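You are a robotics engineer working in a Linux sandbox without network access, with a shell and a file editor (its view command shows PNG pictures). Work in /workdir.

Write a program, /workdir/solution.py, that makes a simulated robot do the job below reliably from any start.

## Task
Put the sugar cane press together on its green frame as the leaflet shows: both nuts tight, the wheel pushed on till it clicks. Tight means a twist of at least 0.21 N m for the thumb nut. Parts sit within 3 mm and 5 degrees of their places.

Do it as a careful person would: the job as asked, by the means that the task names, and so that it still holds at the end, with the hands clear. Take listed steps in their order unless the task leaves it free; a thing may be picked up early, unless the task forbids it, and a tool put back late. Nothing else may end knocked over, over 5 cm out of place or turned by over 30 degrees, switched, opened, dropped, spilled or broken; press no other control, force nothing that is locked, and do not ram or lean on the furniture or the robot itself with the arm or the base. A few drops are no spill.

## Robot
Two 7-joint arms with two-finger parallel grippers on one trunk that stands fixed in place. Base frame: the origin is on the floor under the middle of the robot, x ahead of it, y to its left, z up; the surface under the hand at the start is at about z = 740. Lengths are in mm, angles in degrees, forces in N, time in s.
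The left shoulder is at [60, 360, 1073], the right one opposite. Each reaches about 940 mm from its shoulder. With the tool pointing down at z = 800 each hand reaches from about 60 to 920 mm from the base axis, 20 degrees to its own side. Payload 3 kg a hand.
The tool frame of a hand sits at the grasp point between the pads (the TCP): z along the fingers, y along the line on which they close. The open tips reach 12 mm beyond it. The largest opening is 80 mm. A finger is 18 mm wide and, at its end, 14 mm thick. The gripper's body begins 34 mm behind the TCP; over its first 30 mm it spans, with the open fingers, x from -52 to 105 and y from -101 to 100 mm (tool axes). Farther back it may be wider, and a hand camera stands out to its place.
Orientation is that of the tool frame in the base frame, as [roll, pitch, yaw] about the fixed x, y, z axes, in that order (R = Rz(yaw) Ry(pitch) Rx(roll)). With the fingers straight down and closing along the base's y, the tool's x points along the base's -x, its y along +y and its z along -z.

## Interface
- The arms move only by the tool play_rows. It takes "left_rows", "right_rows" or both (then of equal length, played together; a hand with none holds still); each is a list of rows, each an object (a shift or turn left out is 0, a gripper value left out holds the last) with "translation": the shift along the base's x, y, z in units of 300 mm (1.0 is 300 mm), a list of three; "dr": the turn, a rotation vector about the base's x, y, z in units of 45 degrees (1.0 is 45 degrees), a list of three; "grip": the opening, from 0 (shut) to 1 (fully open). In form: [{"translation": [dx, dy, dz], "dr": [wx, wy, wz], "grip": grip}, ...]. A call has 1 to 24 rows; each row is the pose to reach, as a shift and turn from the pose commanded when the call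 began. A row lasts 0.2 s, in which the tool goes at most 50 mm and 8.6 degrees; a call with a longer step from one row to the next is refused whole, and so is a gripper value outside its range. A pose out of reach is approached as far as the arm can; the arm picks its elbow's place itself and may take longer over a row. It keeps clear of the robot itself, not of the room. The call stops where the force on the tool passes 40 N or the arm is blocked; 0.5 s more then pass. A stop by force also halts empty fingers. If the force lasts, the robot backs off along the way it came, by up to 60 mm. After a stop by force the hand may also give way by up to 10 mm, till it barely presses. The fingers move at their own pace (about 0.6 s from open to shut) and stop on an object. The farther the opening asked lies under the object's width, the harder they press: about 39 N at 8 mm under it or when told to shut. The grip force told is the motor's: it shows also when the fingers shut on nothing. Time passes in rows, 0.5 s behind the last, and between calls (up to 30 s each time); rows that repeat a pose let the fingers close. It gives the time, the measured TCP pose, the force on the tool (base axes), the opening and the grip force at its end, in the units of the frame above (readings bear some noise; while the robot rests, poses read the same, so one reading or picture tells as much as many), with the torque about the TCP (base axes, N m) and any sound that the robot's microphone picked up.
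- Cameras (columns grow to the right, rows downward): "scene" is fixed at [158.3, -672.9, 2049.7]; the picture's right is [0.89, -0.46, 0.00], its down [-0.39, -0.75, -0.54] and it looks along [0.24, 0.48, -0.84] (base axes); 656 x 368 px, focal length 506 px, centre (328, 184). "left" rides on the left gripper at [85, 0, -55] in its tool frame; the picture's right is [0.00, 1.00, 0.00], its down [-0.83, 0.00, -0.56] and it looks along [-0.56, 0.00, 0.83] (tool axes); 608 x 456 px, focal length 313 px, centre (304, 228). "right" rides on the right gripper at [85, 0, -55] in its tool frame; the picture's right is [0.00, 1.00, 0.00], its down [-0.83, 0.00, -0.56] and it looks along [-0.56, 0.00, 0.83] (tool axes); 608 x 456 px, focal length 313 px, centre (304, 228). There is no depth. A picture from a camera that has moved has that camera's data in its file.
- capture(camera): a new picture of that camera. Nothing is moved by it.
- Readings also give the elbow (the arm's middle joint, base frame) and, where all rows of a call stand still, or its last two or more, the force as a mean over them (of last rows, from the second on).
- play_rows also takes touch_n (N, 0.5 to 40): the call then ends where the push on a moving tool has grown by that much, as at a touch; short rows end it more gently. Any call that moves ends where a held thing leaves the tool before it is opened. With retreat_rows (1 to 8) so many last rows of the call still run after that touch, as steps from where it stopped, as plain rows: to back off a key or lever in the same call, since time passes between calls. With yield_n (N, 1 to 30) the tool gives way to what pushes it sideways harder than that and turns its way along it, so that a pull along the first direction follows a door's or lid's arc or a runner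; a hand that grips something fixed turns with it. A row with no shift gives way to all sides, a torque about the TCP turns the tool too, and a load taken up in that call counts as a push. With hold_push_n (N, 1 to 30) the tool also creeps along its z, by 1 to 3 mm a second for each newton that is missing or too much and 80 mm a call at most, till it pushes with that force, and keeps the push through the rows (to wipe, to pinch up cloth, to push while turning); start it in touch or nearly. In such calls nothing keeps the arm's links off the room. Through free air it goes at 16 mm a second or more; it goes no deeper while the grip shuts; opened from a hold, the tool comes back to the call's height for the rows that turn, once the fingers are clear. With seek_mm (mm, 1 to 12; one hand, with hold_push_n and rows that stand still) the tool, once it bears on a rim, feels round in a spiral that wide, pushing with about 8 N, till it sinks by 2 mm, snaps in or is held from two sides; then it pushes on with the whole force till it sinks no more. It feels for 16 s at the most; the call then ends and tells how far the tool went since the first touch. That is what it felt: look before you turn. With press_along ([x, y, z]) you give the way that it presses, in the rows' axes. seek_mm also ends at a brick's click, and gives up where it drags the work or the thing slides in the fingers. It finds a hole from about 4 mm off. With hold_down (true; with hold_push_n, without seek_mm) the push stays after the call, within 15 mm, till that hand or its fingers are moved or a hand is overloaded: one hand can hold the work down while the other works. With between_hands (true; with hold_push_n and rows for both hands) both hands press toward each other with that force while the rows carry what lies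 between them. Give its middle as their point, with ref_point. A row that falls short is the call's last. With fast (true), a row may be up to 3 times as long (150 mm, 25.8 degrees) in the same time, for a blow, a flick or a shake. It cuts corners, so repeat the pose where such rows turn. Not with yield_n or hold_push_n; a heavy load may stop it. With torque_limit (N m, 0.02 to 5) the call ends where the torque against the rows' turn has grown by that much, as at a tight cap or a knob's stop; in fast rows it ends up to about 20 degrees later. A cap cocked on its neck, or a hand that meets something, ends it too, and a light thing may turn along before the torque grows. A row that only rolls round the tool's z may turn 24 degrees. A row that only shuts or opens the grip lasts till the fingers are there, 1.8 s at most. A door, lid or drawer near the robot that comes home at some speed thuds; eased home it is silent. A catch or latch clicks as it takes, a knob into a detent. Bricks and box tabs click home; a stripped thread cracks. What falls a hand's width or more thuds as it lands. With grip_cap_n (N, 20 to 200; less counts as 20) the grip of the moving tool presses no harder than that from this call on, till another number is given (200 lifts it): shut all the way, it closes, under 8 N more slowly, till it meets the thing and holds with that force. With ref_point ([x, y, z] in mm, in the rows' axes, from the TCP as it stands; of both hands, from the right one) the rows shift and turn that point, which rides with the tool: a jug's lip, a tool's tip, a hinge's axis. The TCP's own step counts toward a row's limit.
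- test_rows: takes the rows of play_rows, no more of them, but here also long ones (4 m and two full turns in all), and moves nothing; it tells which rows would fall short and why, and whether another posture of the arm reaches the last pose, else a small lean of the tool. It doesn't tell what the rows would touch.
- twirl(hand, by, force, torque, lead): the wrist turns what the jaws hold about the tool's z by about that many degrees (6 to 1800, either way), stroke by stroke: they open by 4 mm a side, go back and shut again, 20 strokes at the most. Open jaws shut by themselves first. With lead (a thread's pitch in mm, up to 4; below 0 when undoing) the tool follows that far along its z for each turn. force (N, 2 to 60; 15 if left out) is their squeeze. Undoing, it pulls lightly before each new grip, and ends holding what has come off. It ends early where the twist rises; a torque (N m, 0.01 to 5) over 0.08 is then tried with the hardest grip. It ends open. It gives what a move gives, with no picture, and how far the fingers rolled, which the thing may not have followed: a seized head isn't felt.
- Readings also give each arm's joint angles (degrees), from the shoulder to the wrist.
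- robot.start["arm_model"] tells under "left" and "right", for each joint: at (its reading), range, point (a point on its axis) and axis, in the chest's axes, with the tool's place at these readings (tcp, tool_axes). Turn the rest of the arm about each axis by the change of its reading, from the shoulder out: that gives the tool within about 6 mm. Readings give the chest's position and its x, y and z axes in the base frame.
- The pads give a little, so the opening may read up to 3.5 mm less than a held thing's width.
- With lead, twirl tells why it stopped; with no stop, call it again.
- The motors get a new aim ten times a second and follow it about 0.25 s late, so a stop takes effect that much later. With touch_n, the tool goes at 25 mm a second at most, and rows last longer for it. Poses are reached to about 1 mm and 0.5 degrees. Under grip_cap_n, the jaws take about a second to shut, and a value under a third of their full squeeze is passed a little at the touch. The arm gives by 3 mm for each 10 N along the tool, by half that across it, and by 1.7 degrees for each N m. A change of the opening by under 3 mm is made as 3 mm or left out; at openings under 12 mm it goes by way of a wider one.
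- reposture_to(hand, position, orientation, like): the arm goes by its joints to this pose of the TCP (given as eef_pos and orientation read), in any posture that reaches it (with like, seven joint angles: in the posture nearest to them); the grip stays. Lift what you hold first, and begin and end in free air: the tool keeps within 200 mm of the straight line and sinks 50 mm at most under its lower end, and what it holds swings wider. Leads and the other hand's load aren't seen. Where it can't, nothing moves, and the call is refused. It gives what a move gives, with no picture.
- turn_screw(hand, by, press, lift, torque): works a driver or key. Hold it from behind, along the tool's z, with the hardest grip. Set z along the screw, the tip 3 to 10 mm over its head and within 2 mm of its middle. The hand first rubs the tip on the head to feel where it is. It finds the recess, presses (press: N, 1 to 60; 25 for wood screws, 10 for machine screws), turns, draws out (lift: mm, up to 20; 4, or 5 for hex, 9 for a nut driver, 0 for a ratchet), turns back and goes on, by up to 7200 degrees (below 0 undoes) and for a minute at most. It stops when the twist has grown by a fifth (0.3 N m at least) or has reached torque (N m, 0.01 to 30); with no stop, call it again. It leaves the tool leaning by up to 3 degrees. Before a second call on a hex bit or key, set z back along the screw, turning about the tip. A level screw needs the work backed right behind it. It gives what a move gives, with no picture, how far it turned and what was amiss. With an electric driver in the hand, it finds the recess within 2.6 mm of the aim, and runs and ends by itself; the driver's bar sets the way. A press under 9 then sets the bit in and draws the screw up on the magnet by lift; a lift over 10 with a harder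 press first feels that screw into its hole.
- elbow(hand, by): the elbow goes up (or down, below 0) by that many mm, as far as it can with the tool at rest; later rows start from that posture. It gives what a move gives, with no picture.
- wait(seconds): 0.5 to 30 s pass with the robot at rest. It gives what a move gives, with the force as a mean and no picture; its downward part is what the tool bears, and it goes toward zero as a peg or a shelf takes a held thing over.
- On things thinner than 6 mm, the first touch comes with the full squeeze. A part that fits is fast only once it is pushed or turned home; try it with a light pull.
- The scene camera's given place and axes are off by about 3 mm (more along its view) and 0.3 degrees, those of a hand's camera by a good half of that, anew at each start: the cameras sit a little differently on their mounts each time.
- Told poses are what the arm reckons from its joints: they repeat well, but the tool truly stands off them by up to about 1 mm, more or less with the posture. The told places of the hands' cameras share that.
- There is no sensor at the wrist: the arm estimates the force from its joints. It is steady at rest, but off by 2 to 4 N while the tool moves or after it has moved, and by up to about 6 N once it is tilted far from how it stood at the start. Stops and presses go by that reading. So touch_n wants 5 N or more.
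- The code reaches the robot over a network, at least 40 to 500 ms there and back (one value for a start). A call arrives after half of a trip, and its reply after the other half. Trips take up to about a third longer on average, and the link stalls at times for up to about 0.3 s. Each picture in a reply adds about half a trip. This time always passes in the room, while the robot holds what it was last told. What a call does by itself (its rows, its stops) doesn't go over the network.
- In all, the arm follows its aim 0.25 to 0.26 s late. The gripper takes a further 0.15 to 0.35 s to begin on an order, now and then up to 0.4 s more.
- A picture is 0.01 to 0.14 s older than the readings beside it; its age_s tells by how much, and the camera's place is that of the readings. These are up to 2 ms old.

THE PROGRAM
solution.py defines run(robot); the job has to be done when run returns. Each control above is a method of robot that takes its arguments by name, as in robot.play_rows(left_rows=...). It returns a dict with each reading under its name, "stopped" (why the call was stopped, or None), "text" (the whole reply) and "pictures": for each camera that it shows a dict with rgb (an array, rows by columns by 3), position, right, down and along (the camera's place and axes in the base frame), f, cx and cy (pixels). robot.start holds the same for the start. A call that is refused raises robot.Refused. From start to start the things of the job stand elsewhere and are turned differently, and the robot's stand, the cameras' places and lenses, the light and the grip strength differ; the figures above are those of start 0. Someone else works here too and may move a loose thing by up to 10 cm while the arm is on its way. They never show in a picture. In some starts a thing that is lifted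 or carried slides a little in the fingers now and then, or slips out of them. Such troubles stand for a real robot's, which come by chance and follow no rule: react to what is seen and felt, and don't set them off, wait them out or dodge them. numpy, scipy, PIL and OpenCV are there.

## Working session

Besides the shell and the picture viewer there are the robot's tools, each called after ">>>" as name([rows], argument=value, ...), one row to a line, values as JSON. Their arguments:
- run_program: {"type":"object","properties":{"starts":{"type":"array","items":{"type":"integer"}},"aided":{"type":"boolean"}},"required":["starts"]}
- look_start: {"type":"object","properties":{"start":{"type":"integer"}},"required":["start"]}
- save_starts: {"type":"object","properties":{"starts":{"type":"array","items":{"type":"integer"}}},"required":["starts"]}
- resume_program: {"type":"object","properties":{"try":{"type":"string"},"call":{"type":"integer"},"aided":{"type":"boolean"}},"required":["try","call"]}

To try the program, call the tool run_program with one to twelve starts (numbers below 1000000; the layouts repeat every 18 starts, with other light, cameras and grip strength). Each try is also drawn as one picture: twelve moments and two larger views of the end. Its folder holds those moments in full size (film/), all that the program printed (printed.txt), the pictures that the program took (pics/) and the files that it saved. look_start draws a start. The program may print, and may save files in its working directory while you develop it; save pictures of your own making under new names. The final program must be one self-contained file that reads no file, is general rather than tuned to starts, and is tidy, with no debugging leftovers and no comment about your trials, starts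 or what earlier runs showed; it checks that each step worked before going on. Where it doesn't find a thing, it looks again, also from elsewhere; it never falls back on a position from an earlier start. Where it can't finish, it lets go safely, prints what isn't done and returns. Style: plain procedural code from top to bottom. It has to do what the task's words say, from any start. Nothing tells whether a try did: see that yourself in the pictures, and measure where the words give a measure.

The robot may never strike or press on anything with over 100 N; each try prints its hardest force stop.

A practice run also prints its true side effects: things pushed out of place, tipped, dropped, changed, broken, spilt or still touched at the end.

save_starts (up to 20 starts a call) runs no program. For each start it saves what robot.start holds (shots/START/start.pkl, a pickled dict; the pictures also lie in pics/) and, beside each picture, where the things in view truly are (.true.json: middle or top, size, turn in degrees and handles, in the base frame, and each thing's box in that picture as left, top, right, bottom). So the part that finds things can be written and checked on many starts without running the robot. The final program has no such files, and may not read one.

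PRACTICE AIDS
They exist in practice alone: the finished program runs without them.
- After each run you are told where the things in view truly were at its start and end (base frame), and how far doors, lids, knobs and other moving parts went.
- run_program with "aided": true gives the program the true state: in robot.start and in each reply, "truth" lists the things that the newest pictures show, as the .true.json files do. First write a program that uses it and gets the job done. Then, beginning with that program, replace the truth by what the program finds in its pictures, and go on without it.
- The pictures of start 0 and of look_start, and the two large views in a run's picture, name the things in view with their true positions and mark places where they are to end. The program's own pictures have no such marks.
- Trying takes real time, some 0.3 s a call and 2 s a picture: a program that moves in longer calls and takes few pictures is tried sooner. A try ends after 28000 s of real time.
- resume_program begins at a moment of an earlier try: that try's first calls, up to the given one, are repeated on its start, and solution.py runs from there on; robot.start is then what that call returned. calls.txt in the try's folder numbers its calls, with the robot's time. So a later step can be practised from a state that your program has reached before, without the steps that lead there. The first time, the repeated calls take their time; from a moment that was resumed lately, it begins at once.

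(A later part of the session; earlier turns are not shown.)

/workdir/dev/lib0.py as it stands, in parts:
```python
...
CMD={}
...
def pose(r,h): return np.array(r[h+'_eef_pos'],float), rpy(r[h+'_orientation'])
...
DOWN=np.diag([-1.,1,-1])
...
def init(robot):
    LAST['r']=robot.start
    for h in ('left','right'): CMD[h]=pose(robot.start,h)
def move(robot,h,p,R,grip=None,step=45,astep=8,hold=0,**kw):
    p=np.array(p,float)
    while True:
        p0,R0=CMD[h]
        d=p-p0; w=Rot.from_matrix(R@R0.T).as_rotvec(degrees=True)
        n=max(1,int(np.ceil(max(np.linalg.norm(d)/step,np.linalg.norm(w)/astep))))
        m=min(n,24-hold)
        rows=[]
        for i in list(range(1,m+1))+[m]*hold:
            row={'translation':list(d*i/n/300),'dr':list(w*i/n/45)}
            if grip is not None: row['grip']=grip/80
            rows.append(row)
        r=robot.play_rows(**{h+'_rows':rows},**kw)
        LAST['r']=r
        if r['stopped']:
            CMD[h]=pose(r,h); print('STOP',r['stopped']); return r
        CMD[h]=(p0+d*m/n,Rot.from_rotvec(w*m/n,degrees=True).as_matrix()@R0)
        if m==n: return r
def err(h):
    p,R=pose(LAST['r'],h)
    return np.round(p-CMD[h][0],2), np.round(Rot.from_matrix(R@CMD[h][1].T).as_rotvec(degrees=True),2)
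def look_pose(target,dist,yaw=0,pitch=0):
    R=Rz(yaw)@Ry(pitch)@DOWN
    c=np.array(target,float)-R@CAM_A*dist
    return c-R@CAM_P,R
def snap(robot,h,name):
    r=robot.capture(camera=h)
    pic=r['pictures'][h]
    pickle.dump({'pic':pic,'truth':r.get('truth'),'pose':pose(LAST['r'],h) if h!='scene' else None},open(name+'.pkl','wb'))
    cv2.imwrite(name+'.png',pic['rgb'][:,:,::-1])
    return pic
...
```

View /workdir/pics/l2.png

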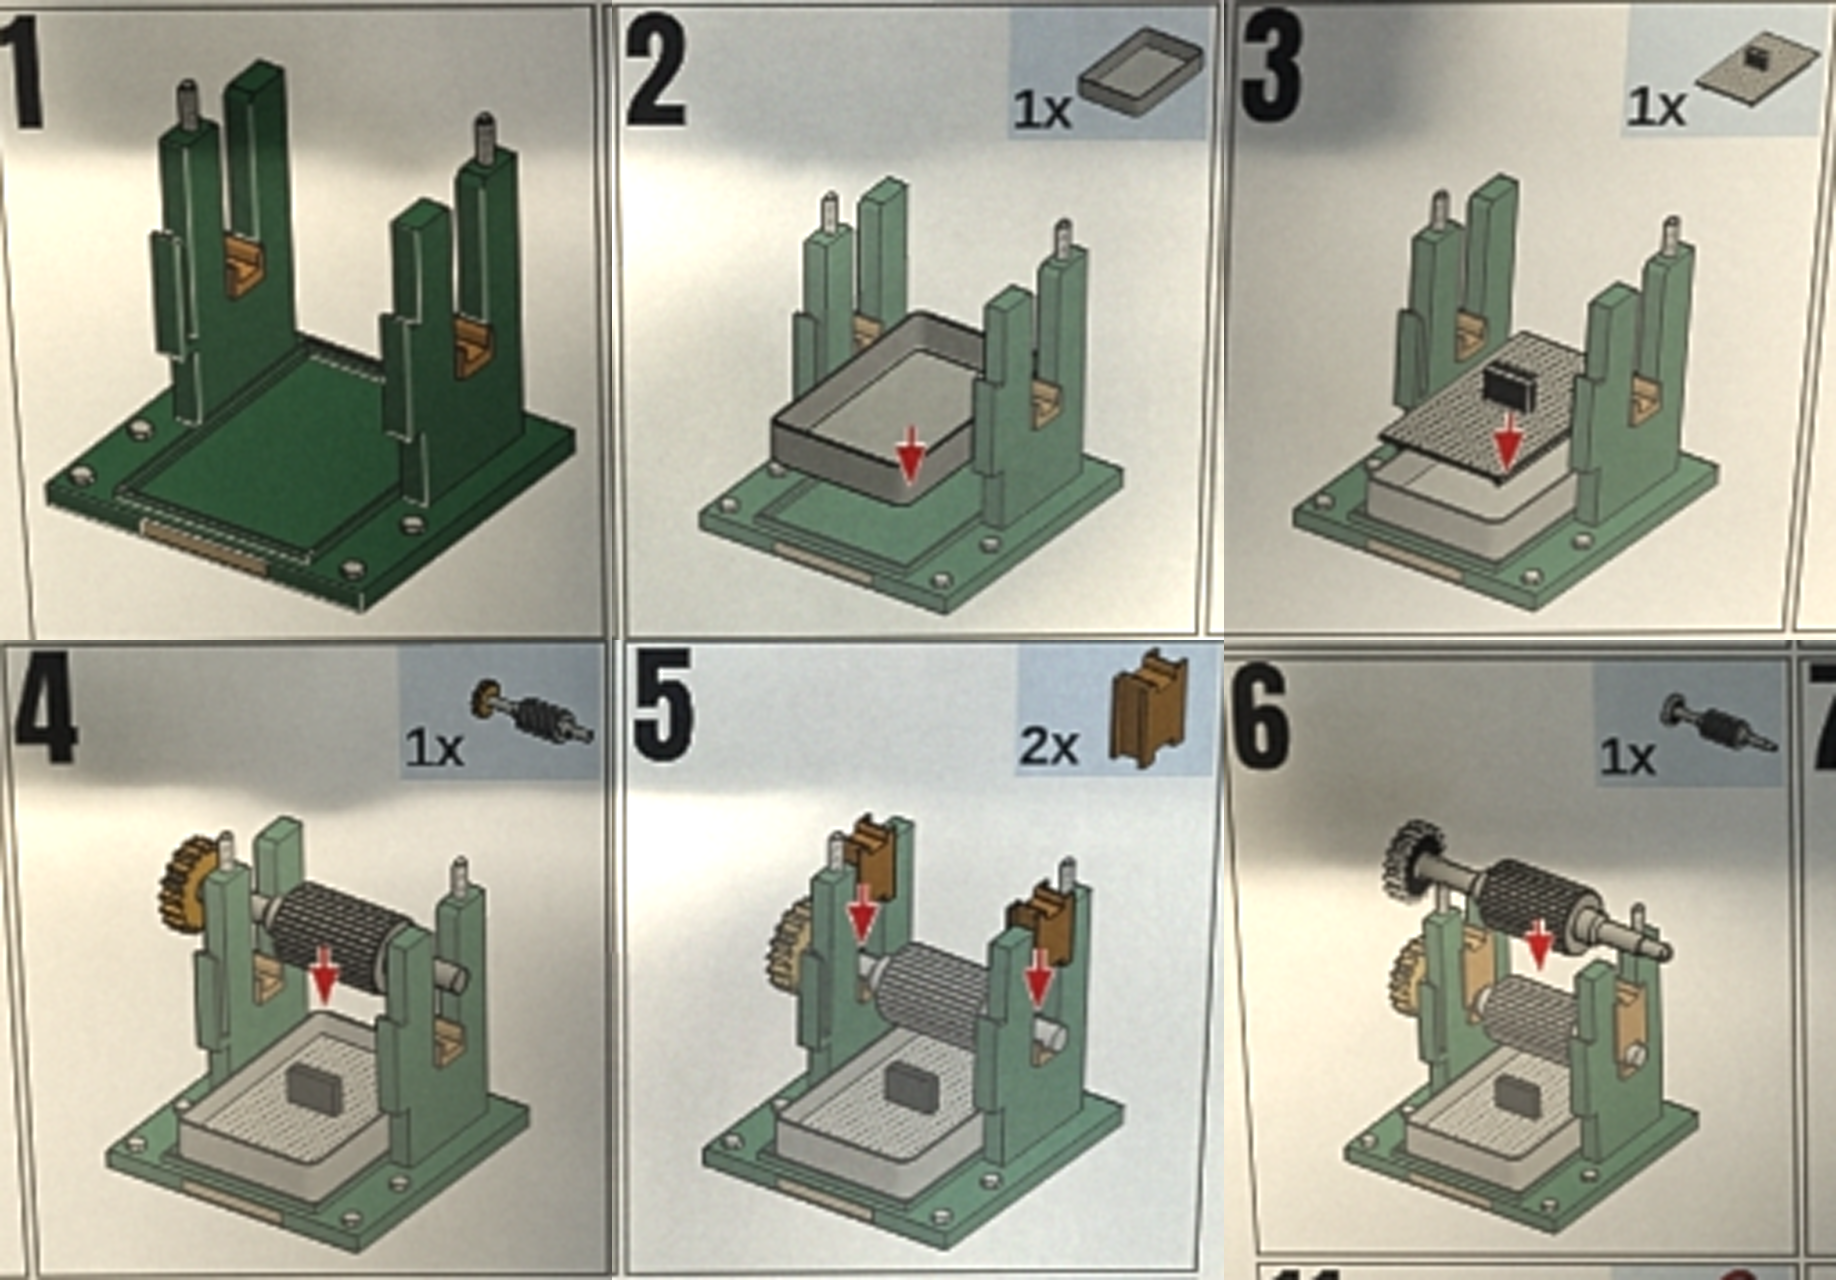

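View /workdir/pics/l3.png

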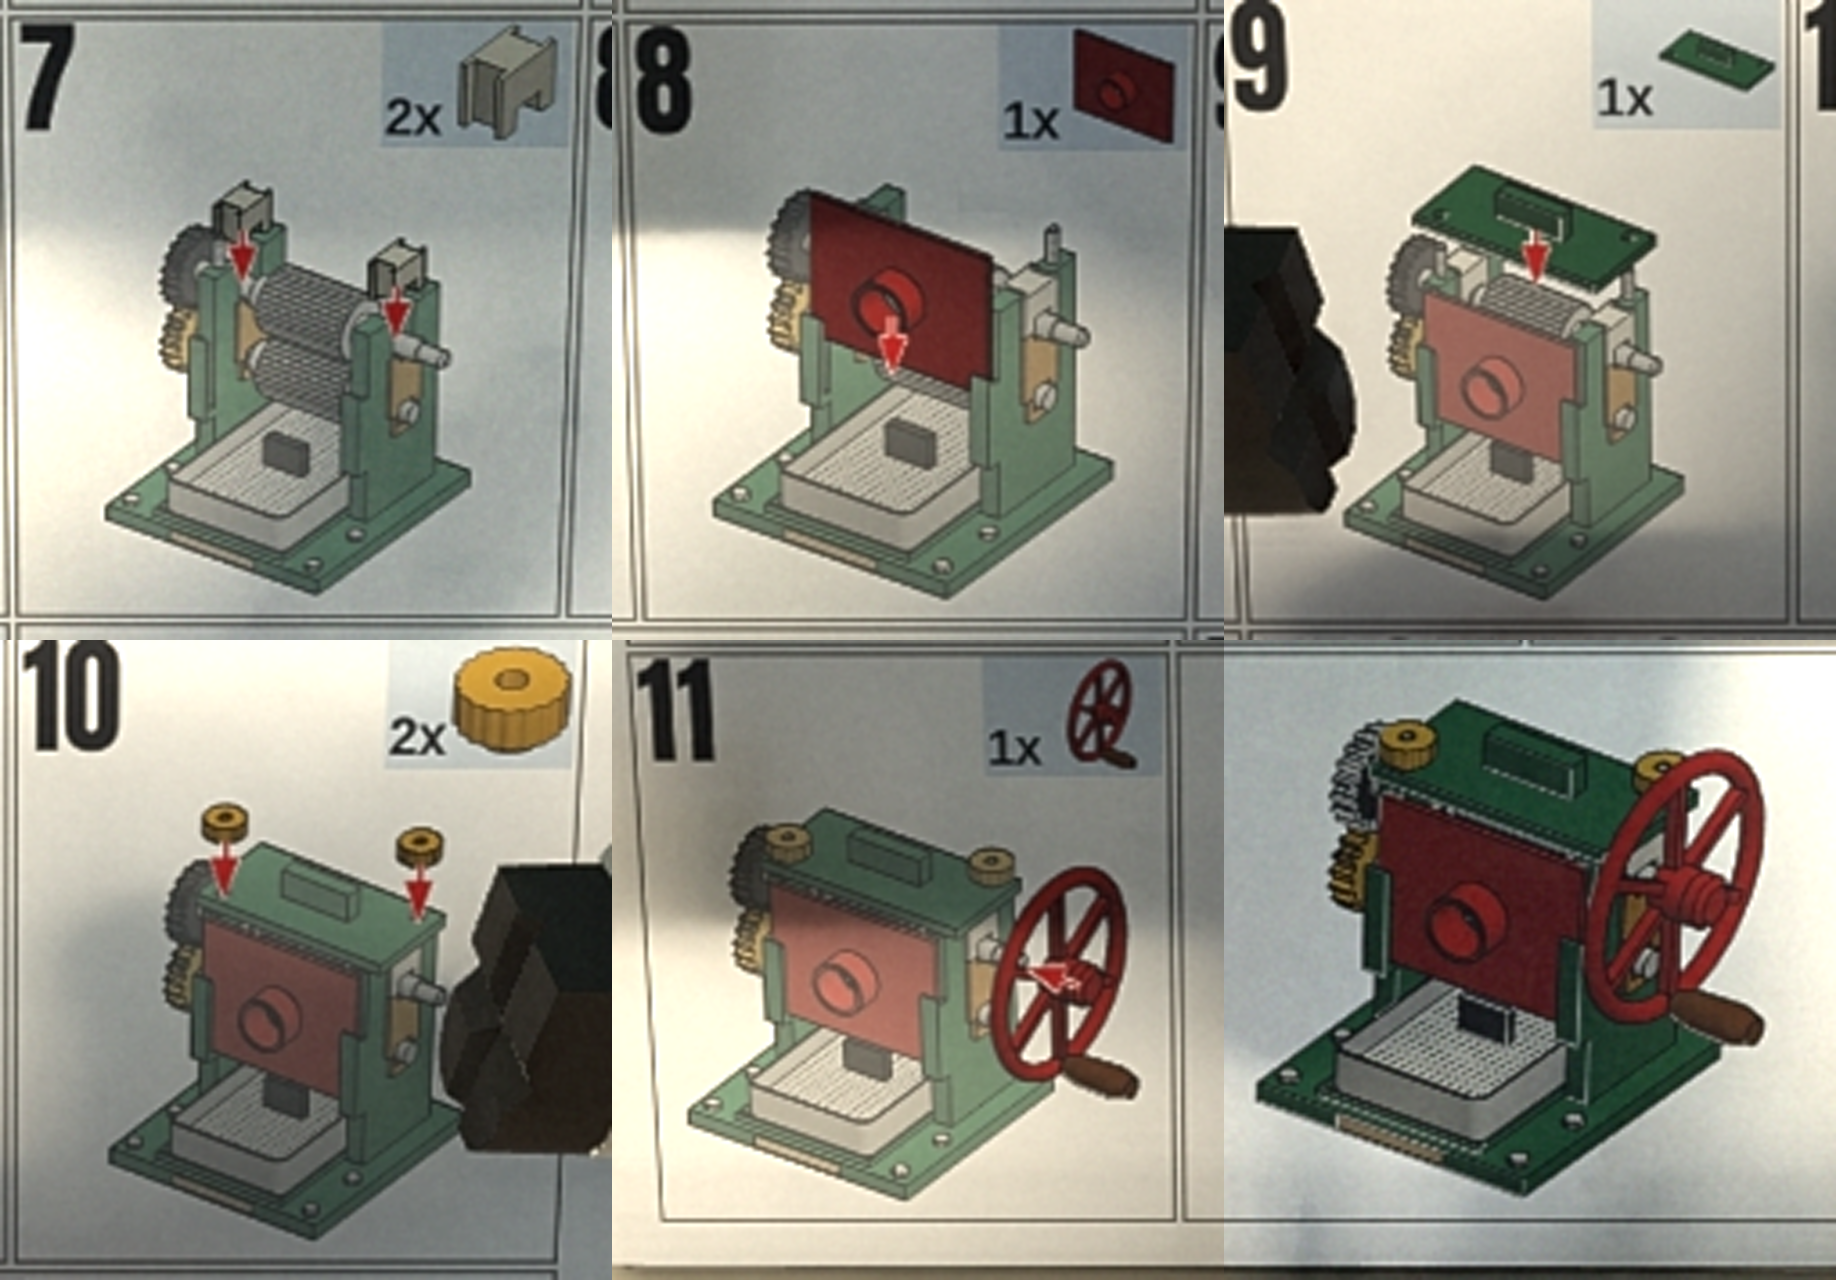

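View /workdir/runs/003_start1/film.png

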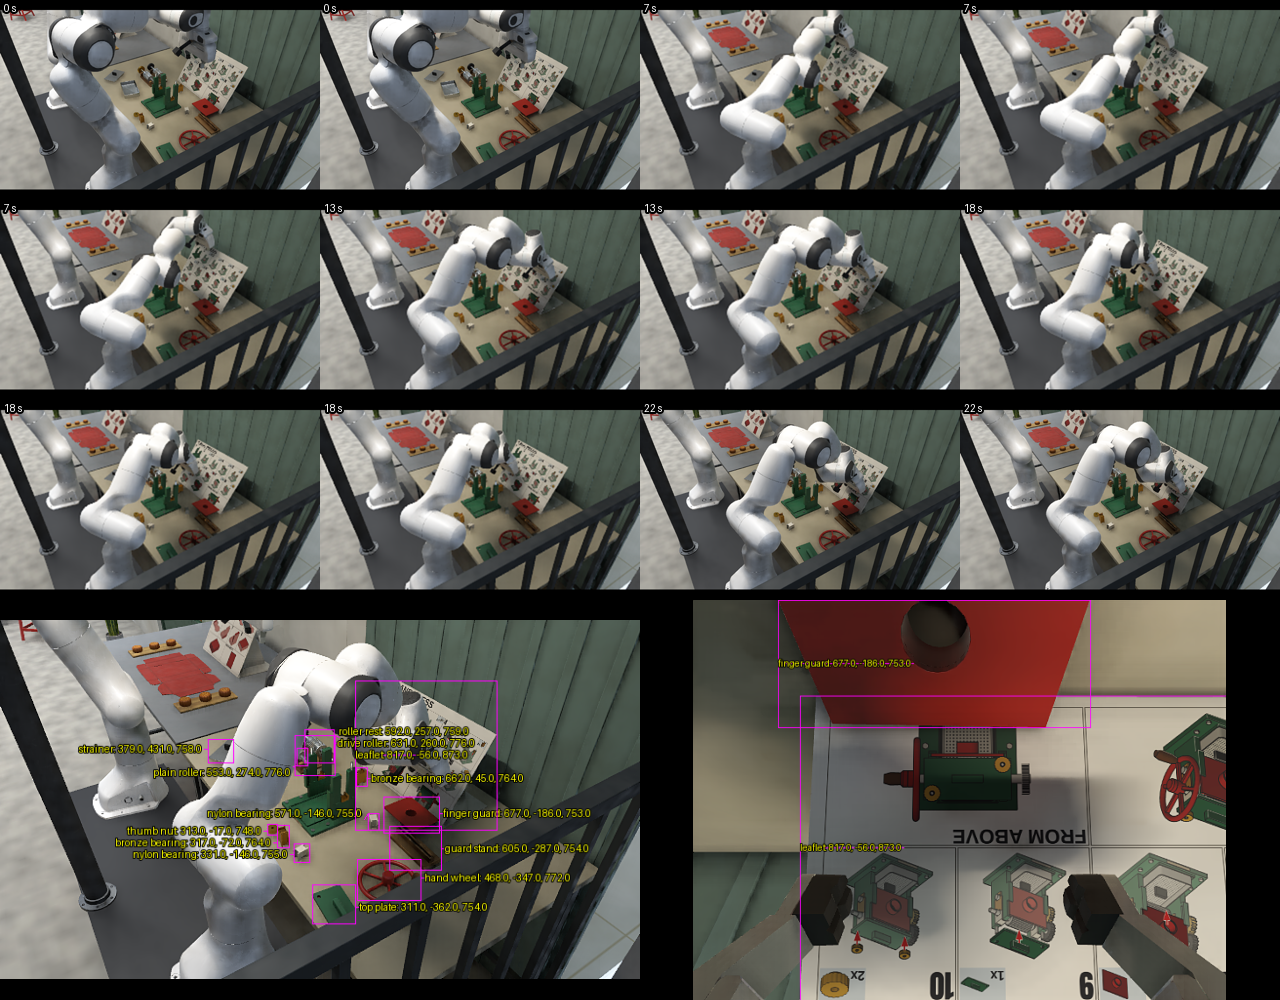

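```bash
cd /workdir && python3 -c "
import pickle, numpy as np, cv2
for k in range(2):
  ims=[]
  for i in range(k*9,k*9+9):
    s=pickle.load(open(f'shots/{i}/start.pkl','rb'))
    P=s['pictures']
    im=cv2.rotate(P['right']['rgb'].copy(),cv2.ROTATE_180)
    cv2.putText(im,str(i),(10,30),0,1,(255,255,0),2)
    ims.append(im)
  rows=[np.hstack(ims[r*3:r*3+3]) for r in range(3)]
  cv2.imwrite(f'pics/rights{k}.png',np.vstack(rows)[:,:,::-1])
"
```

```text
(no output)
```

View /workdir/pics/rights0.png

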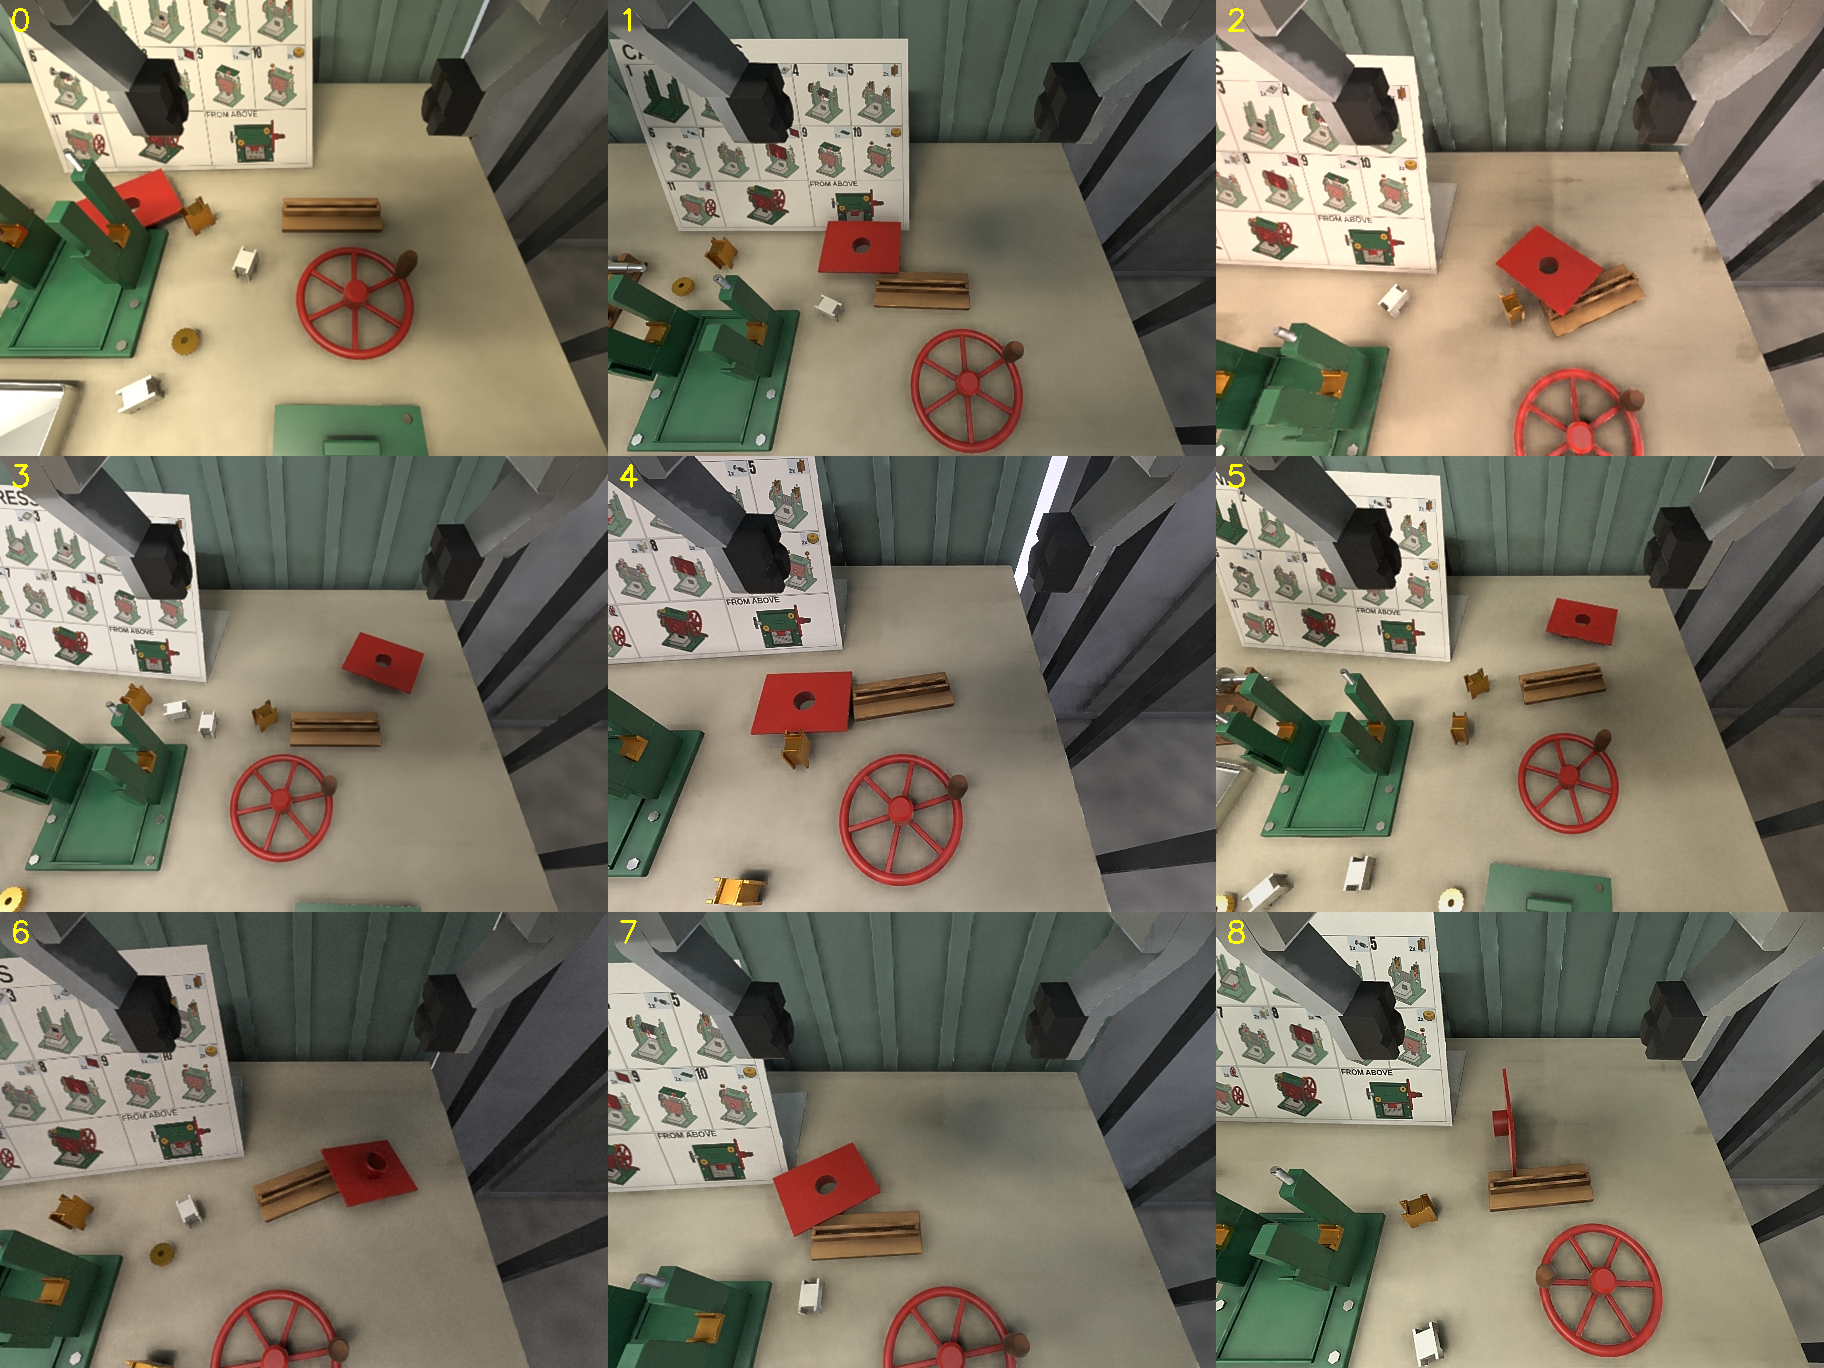

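View /workdir/pics/rights1.png

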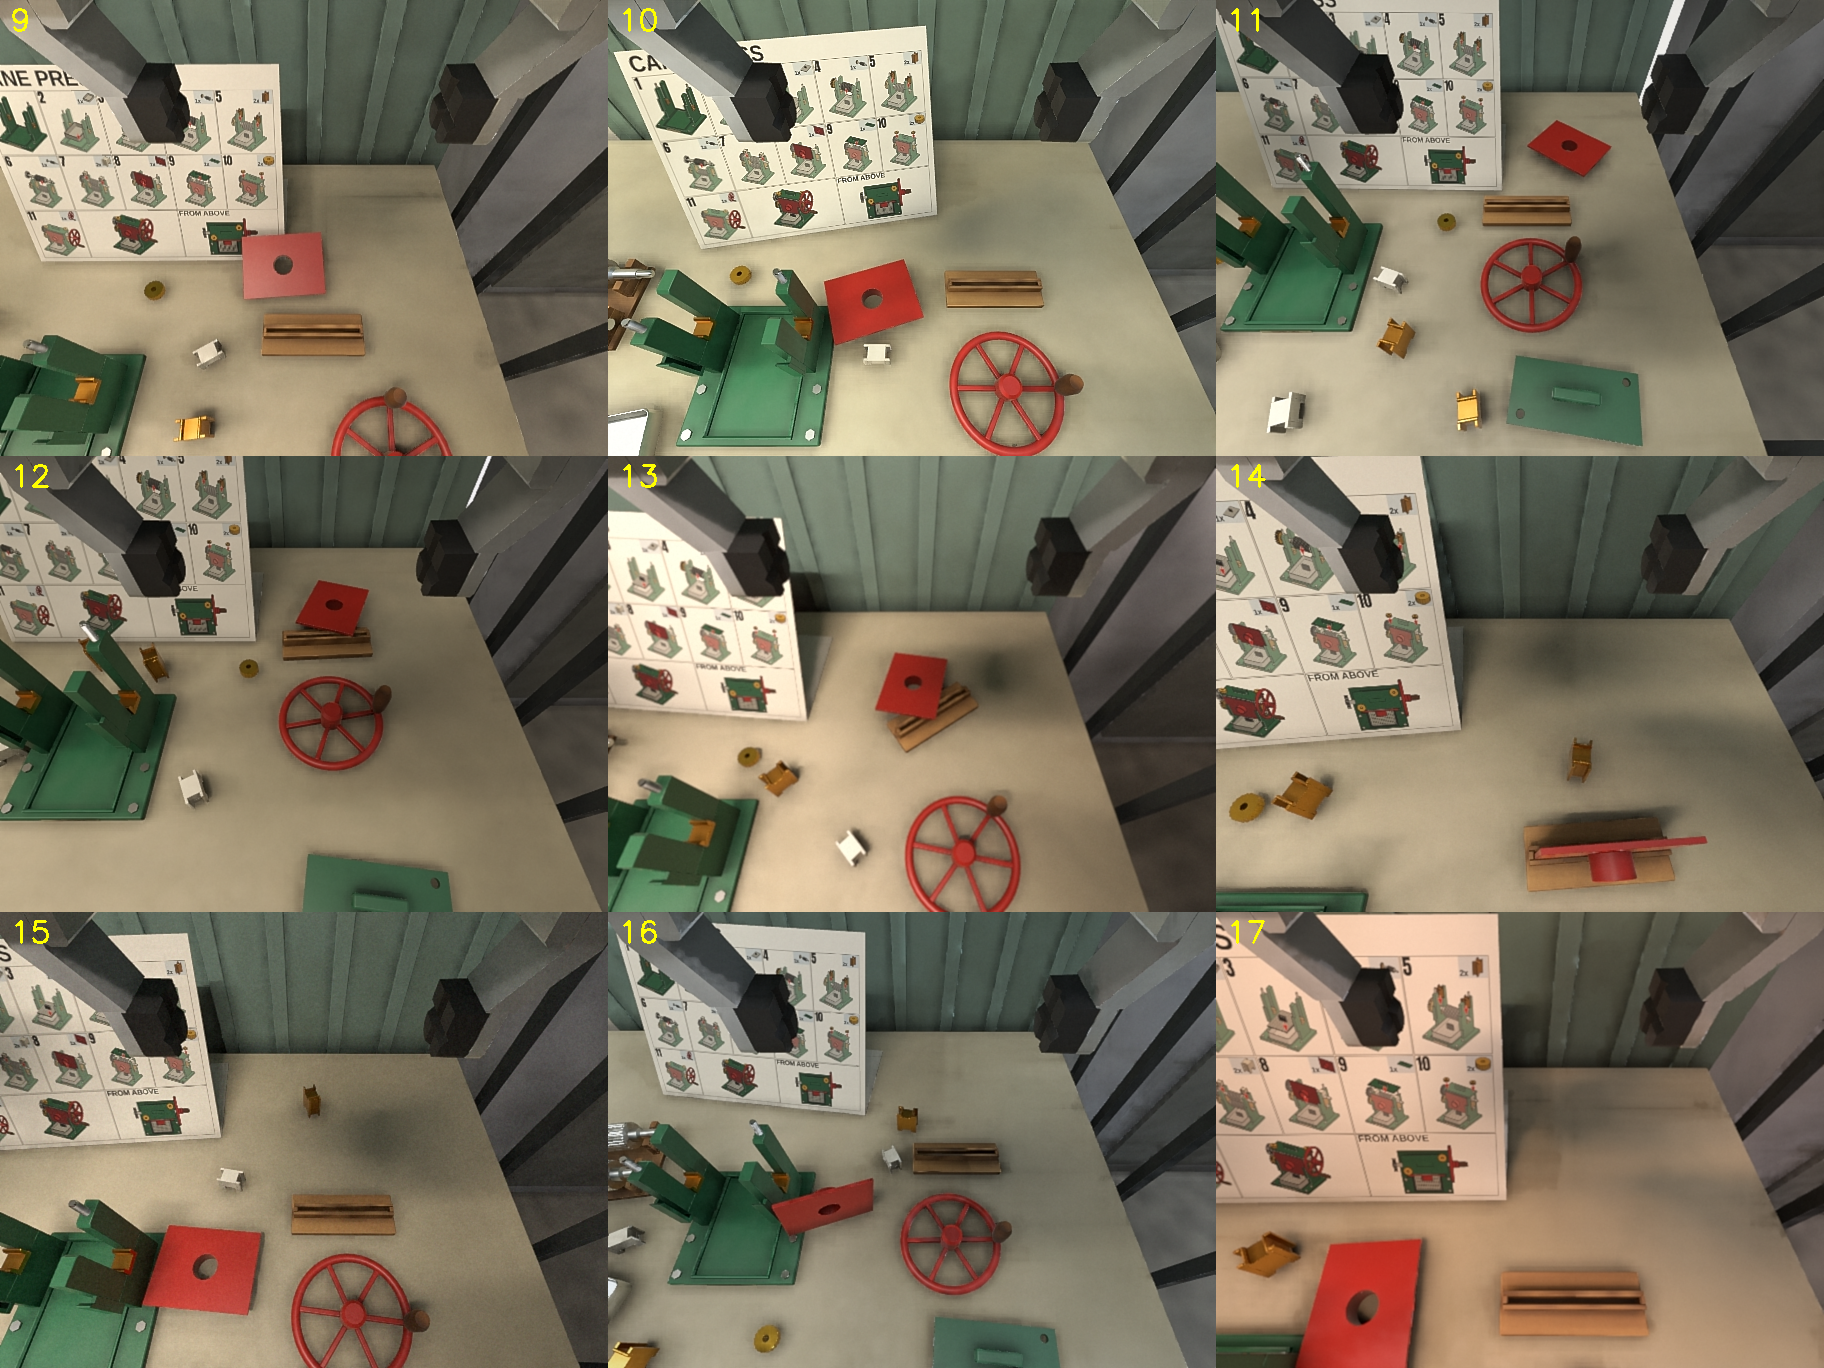

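```bash
cd /workdir && cat > dev/util.py <<'E'
import numpy as np, cv2, pickle, json
def load(path):
    d=pickle.load(open(path,'rb')); return d['pic']
def proj(pic,P):
    d=np.asarray(P,float)-pic['position']
    z=d@pic['along']
    return np.stack([pic['cx']+pic['f']*(d@pic['right'])/z,pic['cy']+pic['f']*(d@pic['down'])/z],-1)
def ray(pic,u,v):
    return pic['along']+pic['right']*(u-pic['cx'])/pic['f']+pic['down']*(v-pic['cy'])/pic['f']
def onz(pic,u,v,z):
    r=ray(pic,u,v); return pic['position']+r*(z-pic['position'][2])/r[2]
def plane_view(pic,o,ex,ey,xr,yr,s,grid=10):
    xs=np.arange(xr[0],xr[1],1/s); ys=np.arange(yr[1],yr[0],-1/s)
    X,Y=np.meshgrid(xs,ys)
    P=np.asarray(o,float)+X[...,None]*np.asarray(ex,float)+Y[...,None]*np.asarray(ey,float)
    uv=(proj(pic,P)-0.5).astype(np.float32)
    im=cv2.remap(pic['rgb'],uv[...,0],uv[...,1],cv2.INTER_CUBIC)
    if grid:
        ov=im.copy()
        for g in range(int(np.ceil(xr[0]/grid))*grid,int(xr[1]),grid):
            u=int(round((g-xr[0])*s)); cv2.line(ov,(u,0),(u,im.shape[0]),(255,255,0),1)
        for g in range(int(np.ceil(yr[0]/grid))*grid,int(yr[1]),grid):
            v=int(round((yr[1]-g)*s)); cv2.line(ov,(0,v),(im.shape[1],v),(255,255,0),1)
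        im=cv2.addWeighted(ov,0.25,im,0.75,0)
        for g in range(int(np.ceil(xr[0]/grid/2))*grid*2,int(xr[1]),grid*2):
            cv2.putText(im,str(g),(int((g-xr[0])*s)-8,12),0,0.4,(0,255,255),1)
        for g in range(int(np.ceil(yr[0]/grid/2))*grid*2,int(yr[1]),grid*2):
            cv2.putText(im,str(g),(0,int((yr[1]-g)*s)+4),0,0.4,(0,255,255),1)
    return im
def sheet(ims,n,path):
    h=max(i.shape[0] for i in ims); w=max(i.shape[1] for i in ims)
    ims=[np.pad(i,((0,h-i.shape[0]),(0,w-i.shape[1]),(0,0))) for i in ims]
    while len(ims)%n: ims.append(np.zeros_like(ims[0]))
    cv2.imwrite(path,np.vstack([np.hstack(ims[i:i+n]) for i in range(0,len(ims),n)])[:,:,::-1])
E
python3 - <<'E'
import sys; sys.path.insert(0,'/workdir/dev')
from util import *
s=pickle.load(open('/workdir/shots/1/start.pkl','rb'))
p=s['pictures']['right']
for u,v in [(654-608,439),(761-608,439),(771-608,394)]:
    print(onz(p,608-u,456-v,755))
print(onz(p,608-(798-608),456-311,752))
E
```

```text
[402.87021089  44.562558   755.        ]
[403.04173534 -86.83386665 755.        ]
[452.2035827  -86.57817846 755.        ]
[565.37626449 -97.86837409 752.        ]
```

```bash
cd /workdir && python3 - <<'E'
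import re
s=open('dev/lib0.py').read()
s=s.replace("        if m==n: return r\n","""        e,a=err(h)
        if np.linalg.norm(e)>3 or np.linalg.norm(a)>1.5:
            print('SHORT',e,a); CMD[h]=pose(r,h); return r
        if m==n: return r
""")
open('dev/lib0.py','w').write(s)
E
cat > dev/e2.py <<'E'
def run(robot):
    init(robot)
    F=np.array([485.,-21,830])
    move(robot,'left',[400,450,1150],DOWN)
    k=0
    def shot(h,name,t,d,yaw,pitch):
        p,R=look_pose(t,d,yaw,pitch)
        r=move(robot,h,p,R,hold=1); print(name,np.round(p),r[h+'_joint angles'],err(h))
        snap(robot,h,name)
    for i,(t,d,yaw,pitch) in enumerate([(F,300,0,0),(F,300,0,34),(F+[0,0,0],280,0,-20),(F,300,45,0),(F,300,90,0),(F+[40,0,10],240,90,-25),(F,300,90,34),(F,300,-60,0),(F,300,-90,0),(F,300,-150,0),(F,300,-180,15),(F,300,-90,15),(F,300,0,0),
        (F+[40,-60,100],150,0,34),(F+[40,60,100],150,0,34),(F+[40,-60,100],150,0,0),(F+[40,60,100],150,0,0)]):
        shot('right',f'fr{i}',t,d,yaw,pitch)
    for name,t,d in [('bronze',[317,-72,770],140),('nylon',[331,-146,760],140),('plate',[311,-362,750],200),('wheel',[468,-347,760],230),('stand',[605,-287,755],190),('guard',[677,-186,760],220)]:
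        move(robot,'right',CMD['right'][0]*[1,1,0]+[0,0,1040],CMD['right'][1])
        move(robot,'right',[t[0],t[1],1040],DOWN)
        for j,(yaw,pitch) in enumerate([(0,0),(0,34),(-80,0)] if name!='guard' else [(0,0),(0,34),(45,0)]):
            shot('right',f'{name}{j}',t,d,yaw,pitch)
    move(robot,'right',CMD['right'][0]*[1,1,0]+[0,0,1040],CMD['right'][1])
    move(robot,'right',[400,-450,1100],DOWN)
    for name,t,d in [('pan',[392,219,760],210),('strainer',[379,431,750],200),('rollers',[592,267,776],230)]:
        move(robot,'left',CMD['left'][0]*[1,1,0]+[0,0,1040],CMD['left'][1])
        move(robot,'left',[t[0],t[1],1040],DOWN)
        for j,(yaw,pitch) in enumerate([(0,0),(0,34),(-90,0)]):
            shot('left',f'{name}{j}',t,d,yaw,pitch)
    shot('left','gear0',[631,360,776],130,-90,-10)
    shot('left','gear1',[553,360,776],130,-90,-10)
    move(robot,'left',[600,250,950],DOWN)
    shot('left','tip0',[631,160,776],130,0,10)
    shot('left','nut0',[609,96,750],150,0,10)
E
cat dev/lib0.py dev/e2.py > solution.py
```

```text
(no output)
```

>>> run_program(starts=[1], aided=true)

```text
start 1: the program ran to its end; ended at 168 s after 118 calls; force stops 0; side effects: none; picture: runs/004_start1/film.png
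truly, at the start (base frame, mm): juice pan middle [392.0, 219.0, 755.0], turned -15.0 degrees; strainer middle [379.0, 431.0, 758.0], turned 124.0 degrees; plain roller middle [553.0, 274.0, 776.0], turned -91.0 degrees; drive roller middle [631.0, 260.0, 776.0], turned -91.0 degrees; bronze bearing middle [662.0, 45.0, 764.0], turned 91.0 degrees; nylon bearing middle [571.0, -146.0, 755.0], turned 155.0 degrees; bronze bearing middle [317.0, -72.0, 764.0], turned -11.0 degrees; nylon bearing middle [331.0, -146.0, 755.0], turned 97.0 degrees; finger guard middle [677.0, -186.0, 753.0], turned 89.0 degrees; top plate middle [311.0, -362.0, 754.0], turned -97.0 degrees; thumb nut middle [609.0, 96.0, 748.0], turned 175.0 degrees; thumb nut middle [313.0, -17.0, 748.0], turned 77.0 degrees; hand wheel middle [468.0, -347.0, 772.0], turned -60.0 degrees; leaflet middle [817.0, -56.0, 873.0], turned -90.0 degrees; roller rest middle [592.0, 257.0, 759.0], turned -91.0 degrees; guard stand middle [605.0, -287.0, 754.0], turned -92.0 degrees
truly, at the end (base frame, mm): juice pan middle [392.0, 219.0, 755.0], turned -15.0 degrees; strainer middle [379.0, 431.0, 758.0], turned 124.0 degrees; plain roller middle [553.0, 274.0, 776.0], turned -91.0 degrees; drive roller middle [631.0, 260.0, 776.0], turned -91.0 degrees; bronze bearing middle [662.0, 45.0, 764.0], turned 91.0 degrees; nylon bearing middle [571.0, -146.0, 755.0], turned 155.0 degrees; bronze bearing middle [317.0, -72.0, 764.0], turned -11.0 degrees; nylon bearing middle [331.0, -146.0, 755.0], turned 97.0 degrees; finger guard middle [677.0, -186.0, 753.0], turned 89.0 degrees; top plate middle [311.0, -362.0, 754.0], turned -97.0 degrees; thumb nut middle [609.0, 96.0, 748.0], turned 175.0 degrees;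 hand wheel middle [468.0, -347.0, 772.0], turned -60.0 degrees; roller rest middle [592.0, 257.0, 759.0], turned -91.0 degrees; leaflet middle [817.0, -56.0, 873.0], turned -90.0 degrees; guard stand middle [605.0, -287.0, 754.0], turned -92.0 degrees
 (array([ 0.13, -0.96, -0.45]), array([ 0.12, -0.08,  0.3 ]))
stand0 [ 583. -287.  857.] [76.7, 46.1, -68.9, 127.1, 59.3, 51.6, -30.9] (array([-0.69, -0.6 , -0.9 ]), array([0.1, 0.4, 0.1]))
stand1 [ 644. -287.  852.] [45.0, 61.3, -56.2, 82.0, 42.1, 97.7, -18.3] (array([-0.39, -0.4 , -0.87]), array([-0. ,  0.1,  0.3]))
stand2 [ 601. -265.  857.] [80.2, 58.8, -74.5, 122.2, 69.6, 61.9, 47.2] (array([ 0.02,  0.03, -0.4 ]), array([ 0.37, -0.34,  0.2 ]))
guard0 [ 638. -186.  887.] [75.1, 48.5, -65.5, 111.7, 53.9, 58.0, -16.6] (array([-0.1 , -1.  , -0.89]), array([0.3, 0.2, 0.1]))
guard1 [ 716. -186.  887.] [25.3, 75.2, -45.1, 30.7, 46.1, 116.6, 3.9] (array([-0.64, -0.4 , -0.27]), array([0.25, 0.1 , 0.33]))
guard2 [ 649. -214.  887.] [67.6, 42.3, -58.7, 111.9, 45.7, 53.0, -60.2] (array([-0.59,  0.01, -0.29]), array([-0.21, -0.07,  0.5 ]))
pan0 [359. 219. 879.] [17.4, -13.7, 9.5, 168.8, 5.3, 24.8, 21.7] (array([-0.63, -0.2 , -0.12]), array([0., 0., 0.]))
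pan1 [431. 219. 877.] [13.7, 12.1, 3.0, 133.2, 9.5, 68.0, 10.7] (array([ 0.31,  0.7 , -0.27]), array([-0.08,  0.2 ,  0.16]))
pan2 [392. 252. 879.] [16.7, -10.4, 1.4, 165.6, 0.2, 24.6, -72.2] (array([ 0.  ,  0.53, -0.42]), array([ 0.1, -0.2, -0.1]))
strainer0 [351. 431. 860.] [-30.2, -14.7, 21.5, 173.8, 15.2, 20.5, -23.8] (array([ 0.34, -0.1 , -0.66]), array([-0. , -0.1, -0.1]))
strainer1 [418. 431. 857.] [-36.1, 12.3, 26.7, 138.5, -11.1, 65.0, -0.4] (array([-0.14, -0.2 ,  0.13]), array([-0. ,  0.1,  0. ]))
strainer2 [379. 459. 860.] [-29.9, -8.8, 14.4, 168.1, 6.6, 20.5, -111.7] (array([ 0.  ,  0.16, -0.46]), array([-0.1, -0.1,  0. ]))
rollers0 [547. 267. 911.] [-42.6, 9.9, 52.6, 137.8, -13.1, 36.7, 20.4] (array([-0.06,  0.3 , -0.45]), array([ 0. , -0.2,  0.2]))
rollers1 [631. 267. 913.] [-23.2, 44.2, 40.6, 86.8, -17.8, 92.1, 21.8] (array([ 0.2 , -0.2 , -1.06]), array([ 0.17, -0.1 ,  0.19]))
rollers2 [592. 312. 911.] [-61.5, 29.0, 67.5, 128.1, -38.3, 46.6, -58.6] (array([ 0.  ,  0.86, -0.15]), array([ 0.2, -0.2, -0.1]))
gear0 [631. 357. 830.] [-57.3, 45.2, 55.2, 119.9, -42.2, 40.6, -66.0] (array([-0.2 ,  0.1 , -0.77]), array([0.1, 0. , 0.2]))
gear1 [553. 357. 830.] [-67.6, 37.9, 60.1, 135.4, -43.6, 33.7, -64.0] (array([ 0.9 , -0.2 , -0.37]), array([ 0.1 , -0.1 ,  0.22]))
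tip0 [652. 160. 826.] [-17.7, 46.4, 40.9, 99.8, -31.1, 57.0, 36.5] (array([0.99, 0.3 , 0.22]), array([0.2 , 0.1 , 0.07]))
nut0 [621.  96. 818.] [-12.7, 47.1, 41.9, 101.3, -32.0, 55.3, 43.3] (array([-0.18,  0.  , -0.41]), array([0.2 , 0.1 , 0.07]))
```

```bash
cd /workdir && head -22 runs/004_start1/printed.txt | cut -c1-200; python3 - <<'E'
import sys; sys.path.insert(0,'/workdir/dev')
from util import *
D='runs/004_start1/'
ims=[cv2.rotate(load(D+f'fr{i}.pkl')['rgb'],cv2.ROTATE_180) for i in range(17)]
for i,im in enumerate(ims): cv2.putText(im,str(i),(10,30),0,1,(255,255,0),2)
sheet([ims[i] for i in (0,1,2,3,5,7,9,13,15)],3,'pics/a.png')
E
```

```text
fr0 [ 401.  -21. 1023.] [16.8, -9.0, 27.6, 135.4, 5.2, 52.8, 40.9] (array([-0.14,  0.1 , -0.29]), array([-0.1, -0. ,  0. ]))
fr1 [ 523.  -21. 1037.] [12.5, 26.6, 21.8, 87.9, 8.9, 95.8, 33.4] (array([ 0.34,  0.3 , -0.16]), array([-0.17,  0.  , -0.09]))
fr2 [356. -21. 971.] [16.5, -14.7, 35.9, 152.9, -15.2, 27.7, 65.1] (array([-0.77,  0.1 , -0.16]), array([-0. ,  0.2,  0.1]))
fr3 [ 426.  -80. 1023.] [26.4, -11.8, 10.8, 139.2, 2.7, 52.3, -9.7] (array([-0.03,  0.07,  0.31]), array([ 0.  , -0.14, -0.  ]))
fr4 [ 485. -105. 1023.] [26.5, -5.6, 4.5, 132.6, 0.3, 53.0, -59.4] (array([-0.3 , -0.24,  0.01]), array([-0.2, -0. ,  0.1]))
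fr5 [ 525. -127.  949.] [23.7, 3.4, -1.1, 136.5, 40.5, 37.3, -99.6] (array([ 0.6 ,  0.03, -0.08]), array([0.  , 0.27, 0.13]))
fr6 [ 485.   17. 1037.] [43.8, 21.1, 6.6, 94.4, -23.5, 92.2, -34.6] (array([-0.4 ,  0.44,  0.34]), array([-0.1 , -0.25,  0.17]))
fr7 [ 443.   52. 1023.] [49.4, 5.2, -2.5, 119.4, 0.5, 55.3, 106.8] (array([-0.12, -0.21,  0.51]), array([ 0.22,  0.01, -0.2 ]))
fr8 [ 485.   63. 1023.] [103.1, 23.6, -64.2, 110.2, 24.1, 61.4, 118.9] (array([-0.4 , -0.06,  0.31]), array([-0.1,  0. , -0.2]))
SHORT [-37.01  22.02  -0.09] [-0.07 -0.07 30.8 ]
fr9 [ 558.   21. 1023.] [101.8, 90.9, -109.9, 102.0, 86.6, 109.5, 118.6] (array([0., 0., 0.]), array([0., 0., 0.]))
SHORT [  4.52  63.5  -15.15] [-7.94 13.57 60.34]
fr10 [ 516.  -21. 1038.] [101.8, 90.8, -109.8, 102.0, 86.5, 109.5, 118.6] (array([0., 0., 0.]), array([0., 0., 0.]))
fr11 [ 485.   10. 1038.] [112.6, 79.4, -106.9, 119.3, 87.4, 101.5, 83.2] (array([ 0.  ,  0.22, -0.45]), array([ 0.  ,  0.19, -0.25]))
fr12 [ 401.  -21. 1023.] [128.3, 80.1, -108.2, 129.0, 71.0, 97.5, -3.6] (array([-0.54, -0.1 , -0.19]), array([0.2, 0. , 0.1]))
fr13 [564. -81. 987.] [74.8, 66.3, -84.0, 83.4, 61.5, 121.0, -7.8] (array([-0.28,  0.  , -0.07]), array([ 0.17,  0.  , -0.01]))
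fr14 [564.  39. 987.] [70.1, 67.7, -77.8, 64.4, 70.4, 122.8, 10.0] (array([-0.98,  0.2 ,  0.23]), array([ 0.08,  0.  , -0.06]))
fr15 [526. -81. 999.] [107.5, 72.8, -99.7, 119.1, 70.4, 90.0, -12.9] (array([-0.72, -0.5 ,  0.36]), array([ 0.1,  0.1, -0. ]))
fr16 [526.  39. 999.] [105.9, 73.6, -95.9, 103.8, 72.7, 91.9, 1.1] (array([-0.42,  0.3 , -0.24]), array([0. , 0.2, 0. ]))
bronze0 [323. -72. 831.] [144.3, 81.2, -83.5, 150.2, 91.2, 79.3, -5.4] (array([-0.25, -0.3 ,  0.22]), array([ 0.1,  0.2, -0. ]))
bronze1 [356. -72. 817.] [111.1, 72.3, -78.8, 127.8, 74.5, 103.6, -13.1] (array([-0.53, -0.1 ,  0.13]), array([-0.08,  0.  , -0.14]))
bronze2 [318. -78. 831.] [145.6, 80.5, -83.4, 151.6, 91.2, 78.3, 74.8] (array([-0.27,  0.06, -0.18]), array([-0.08, -0.12, -0.3 ]))
```

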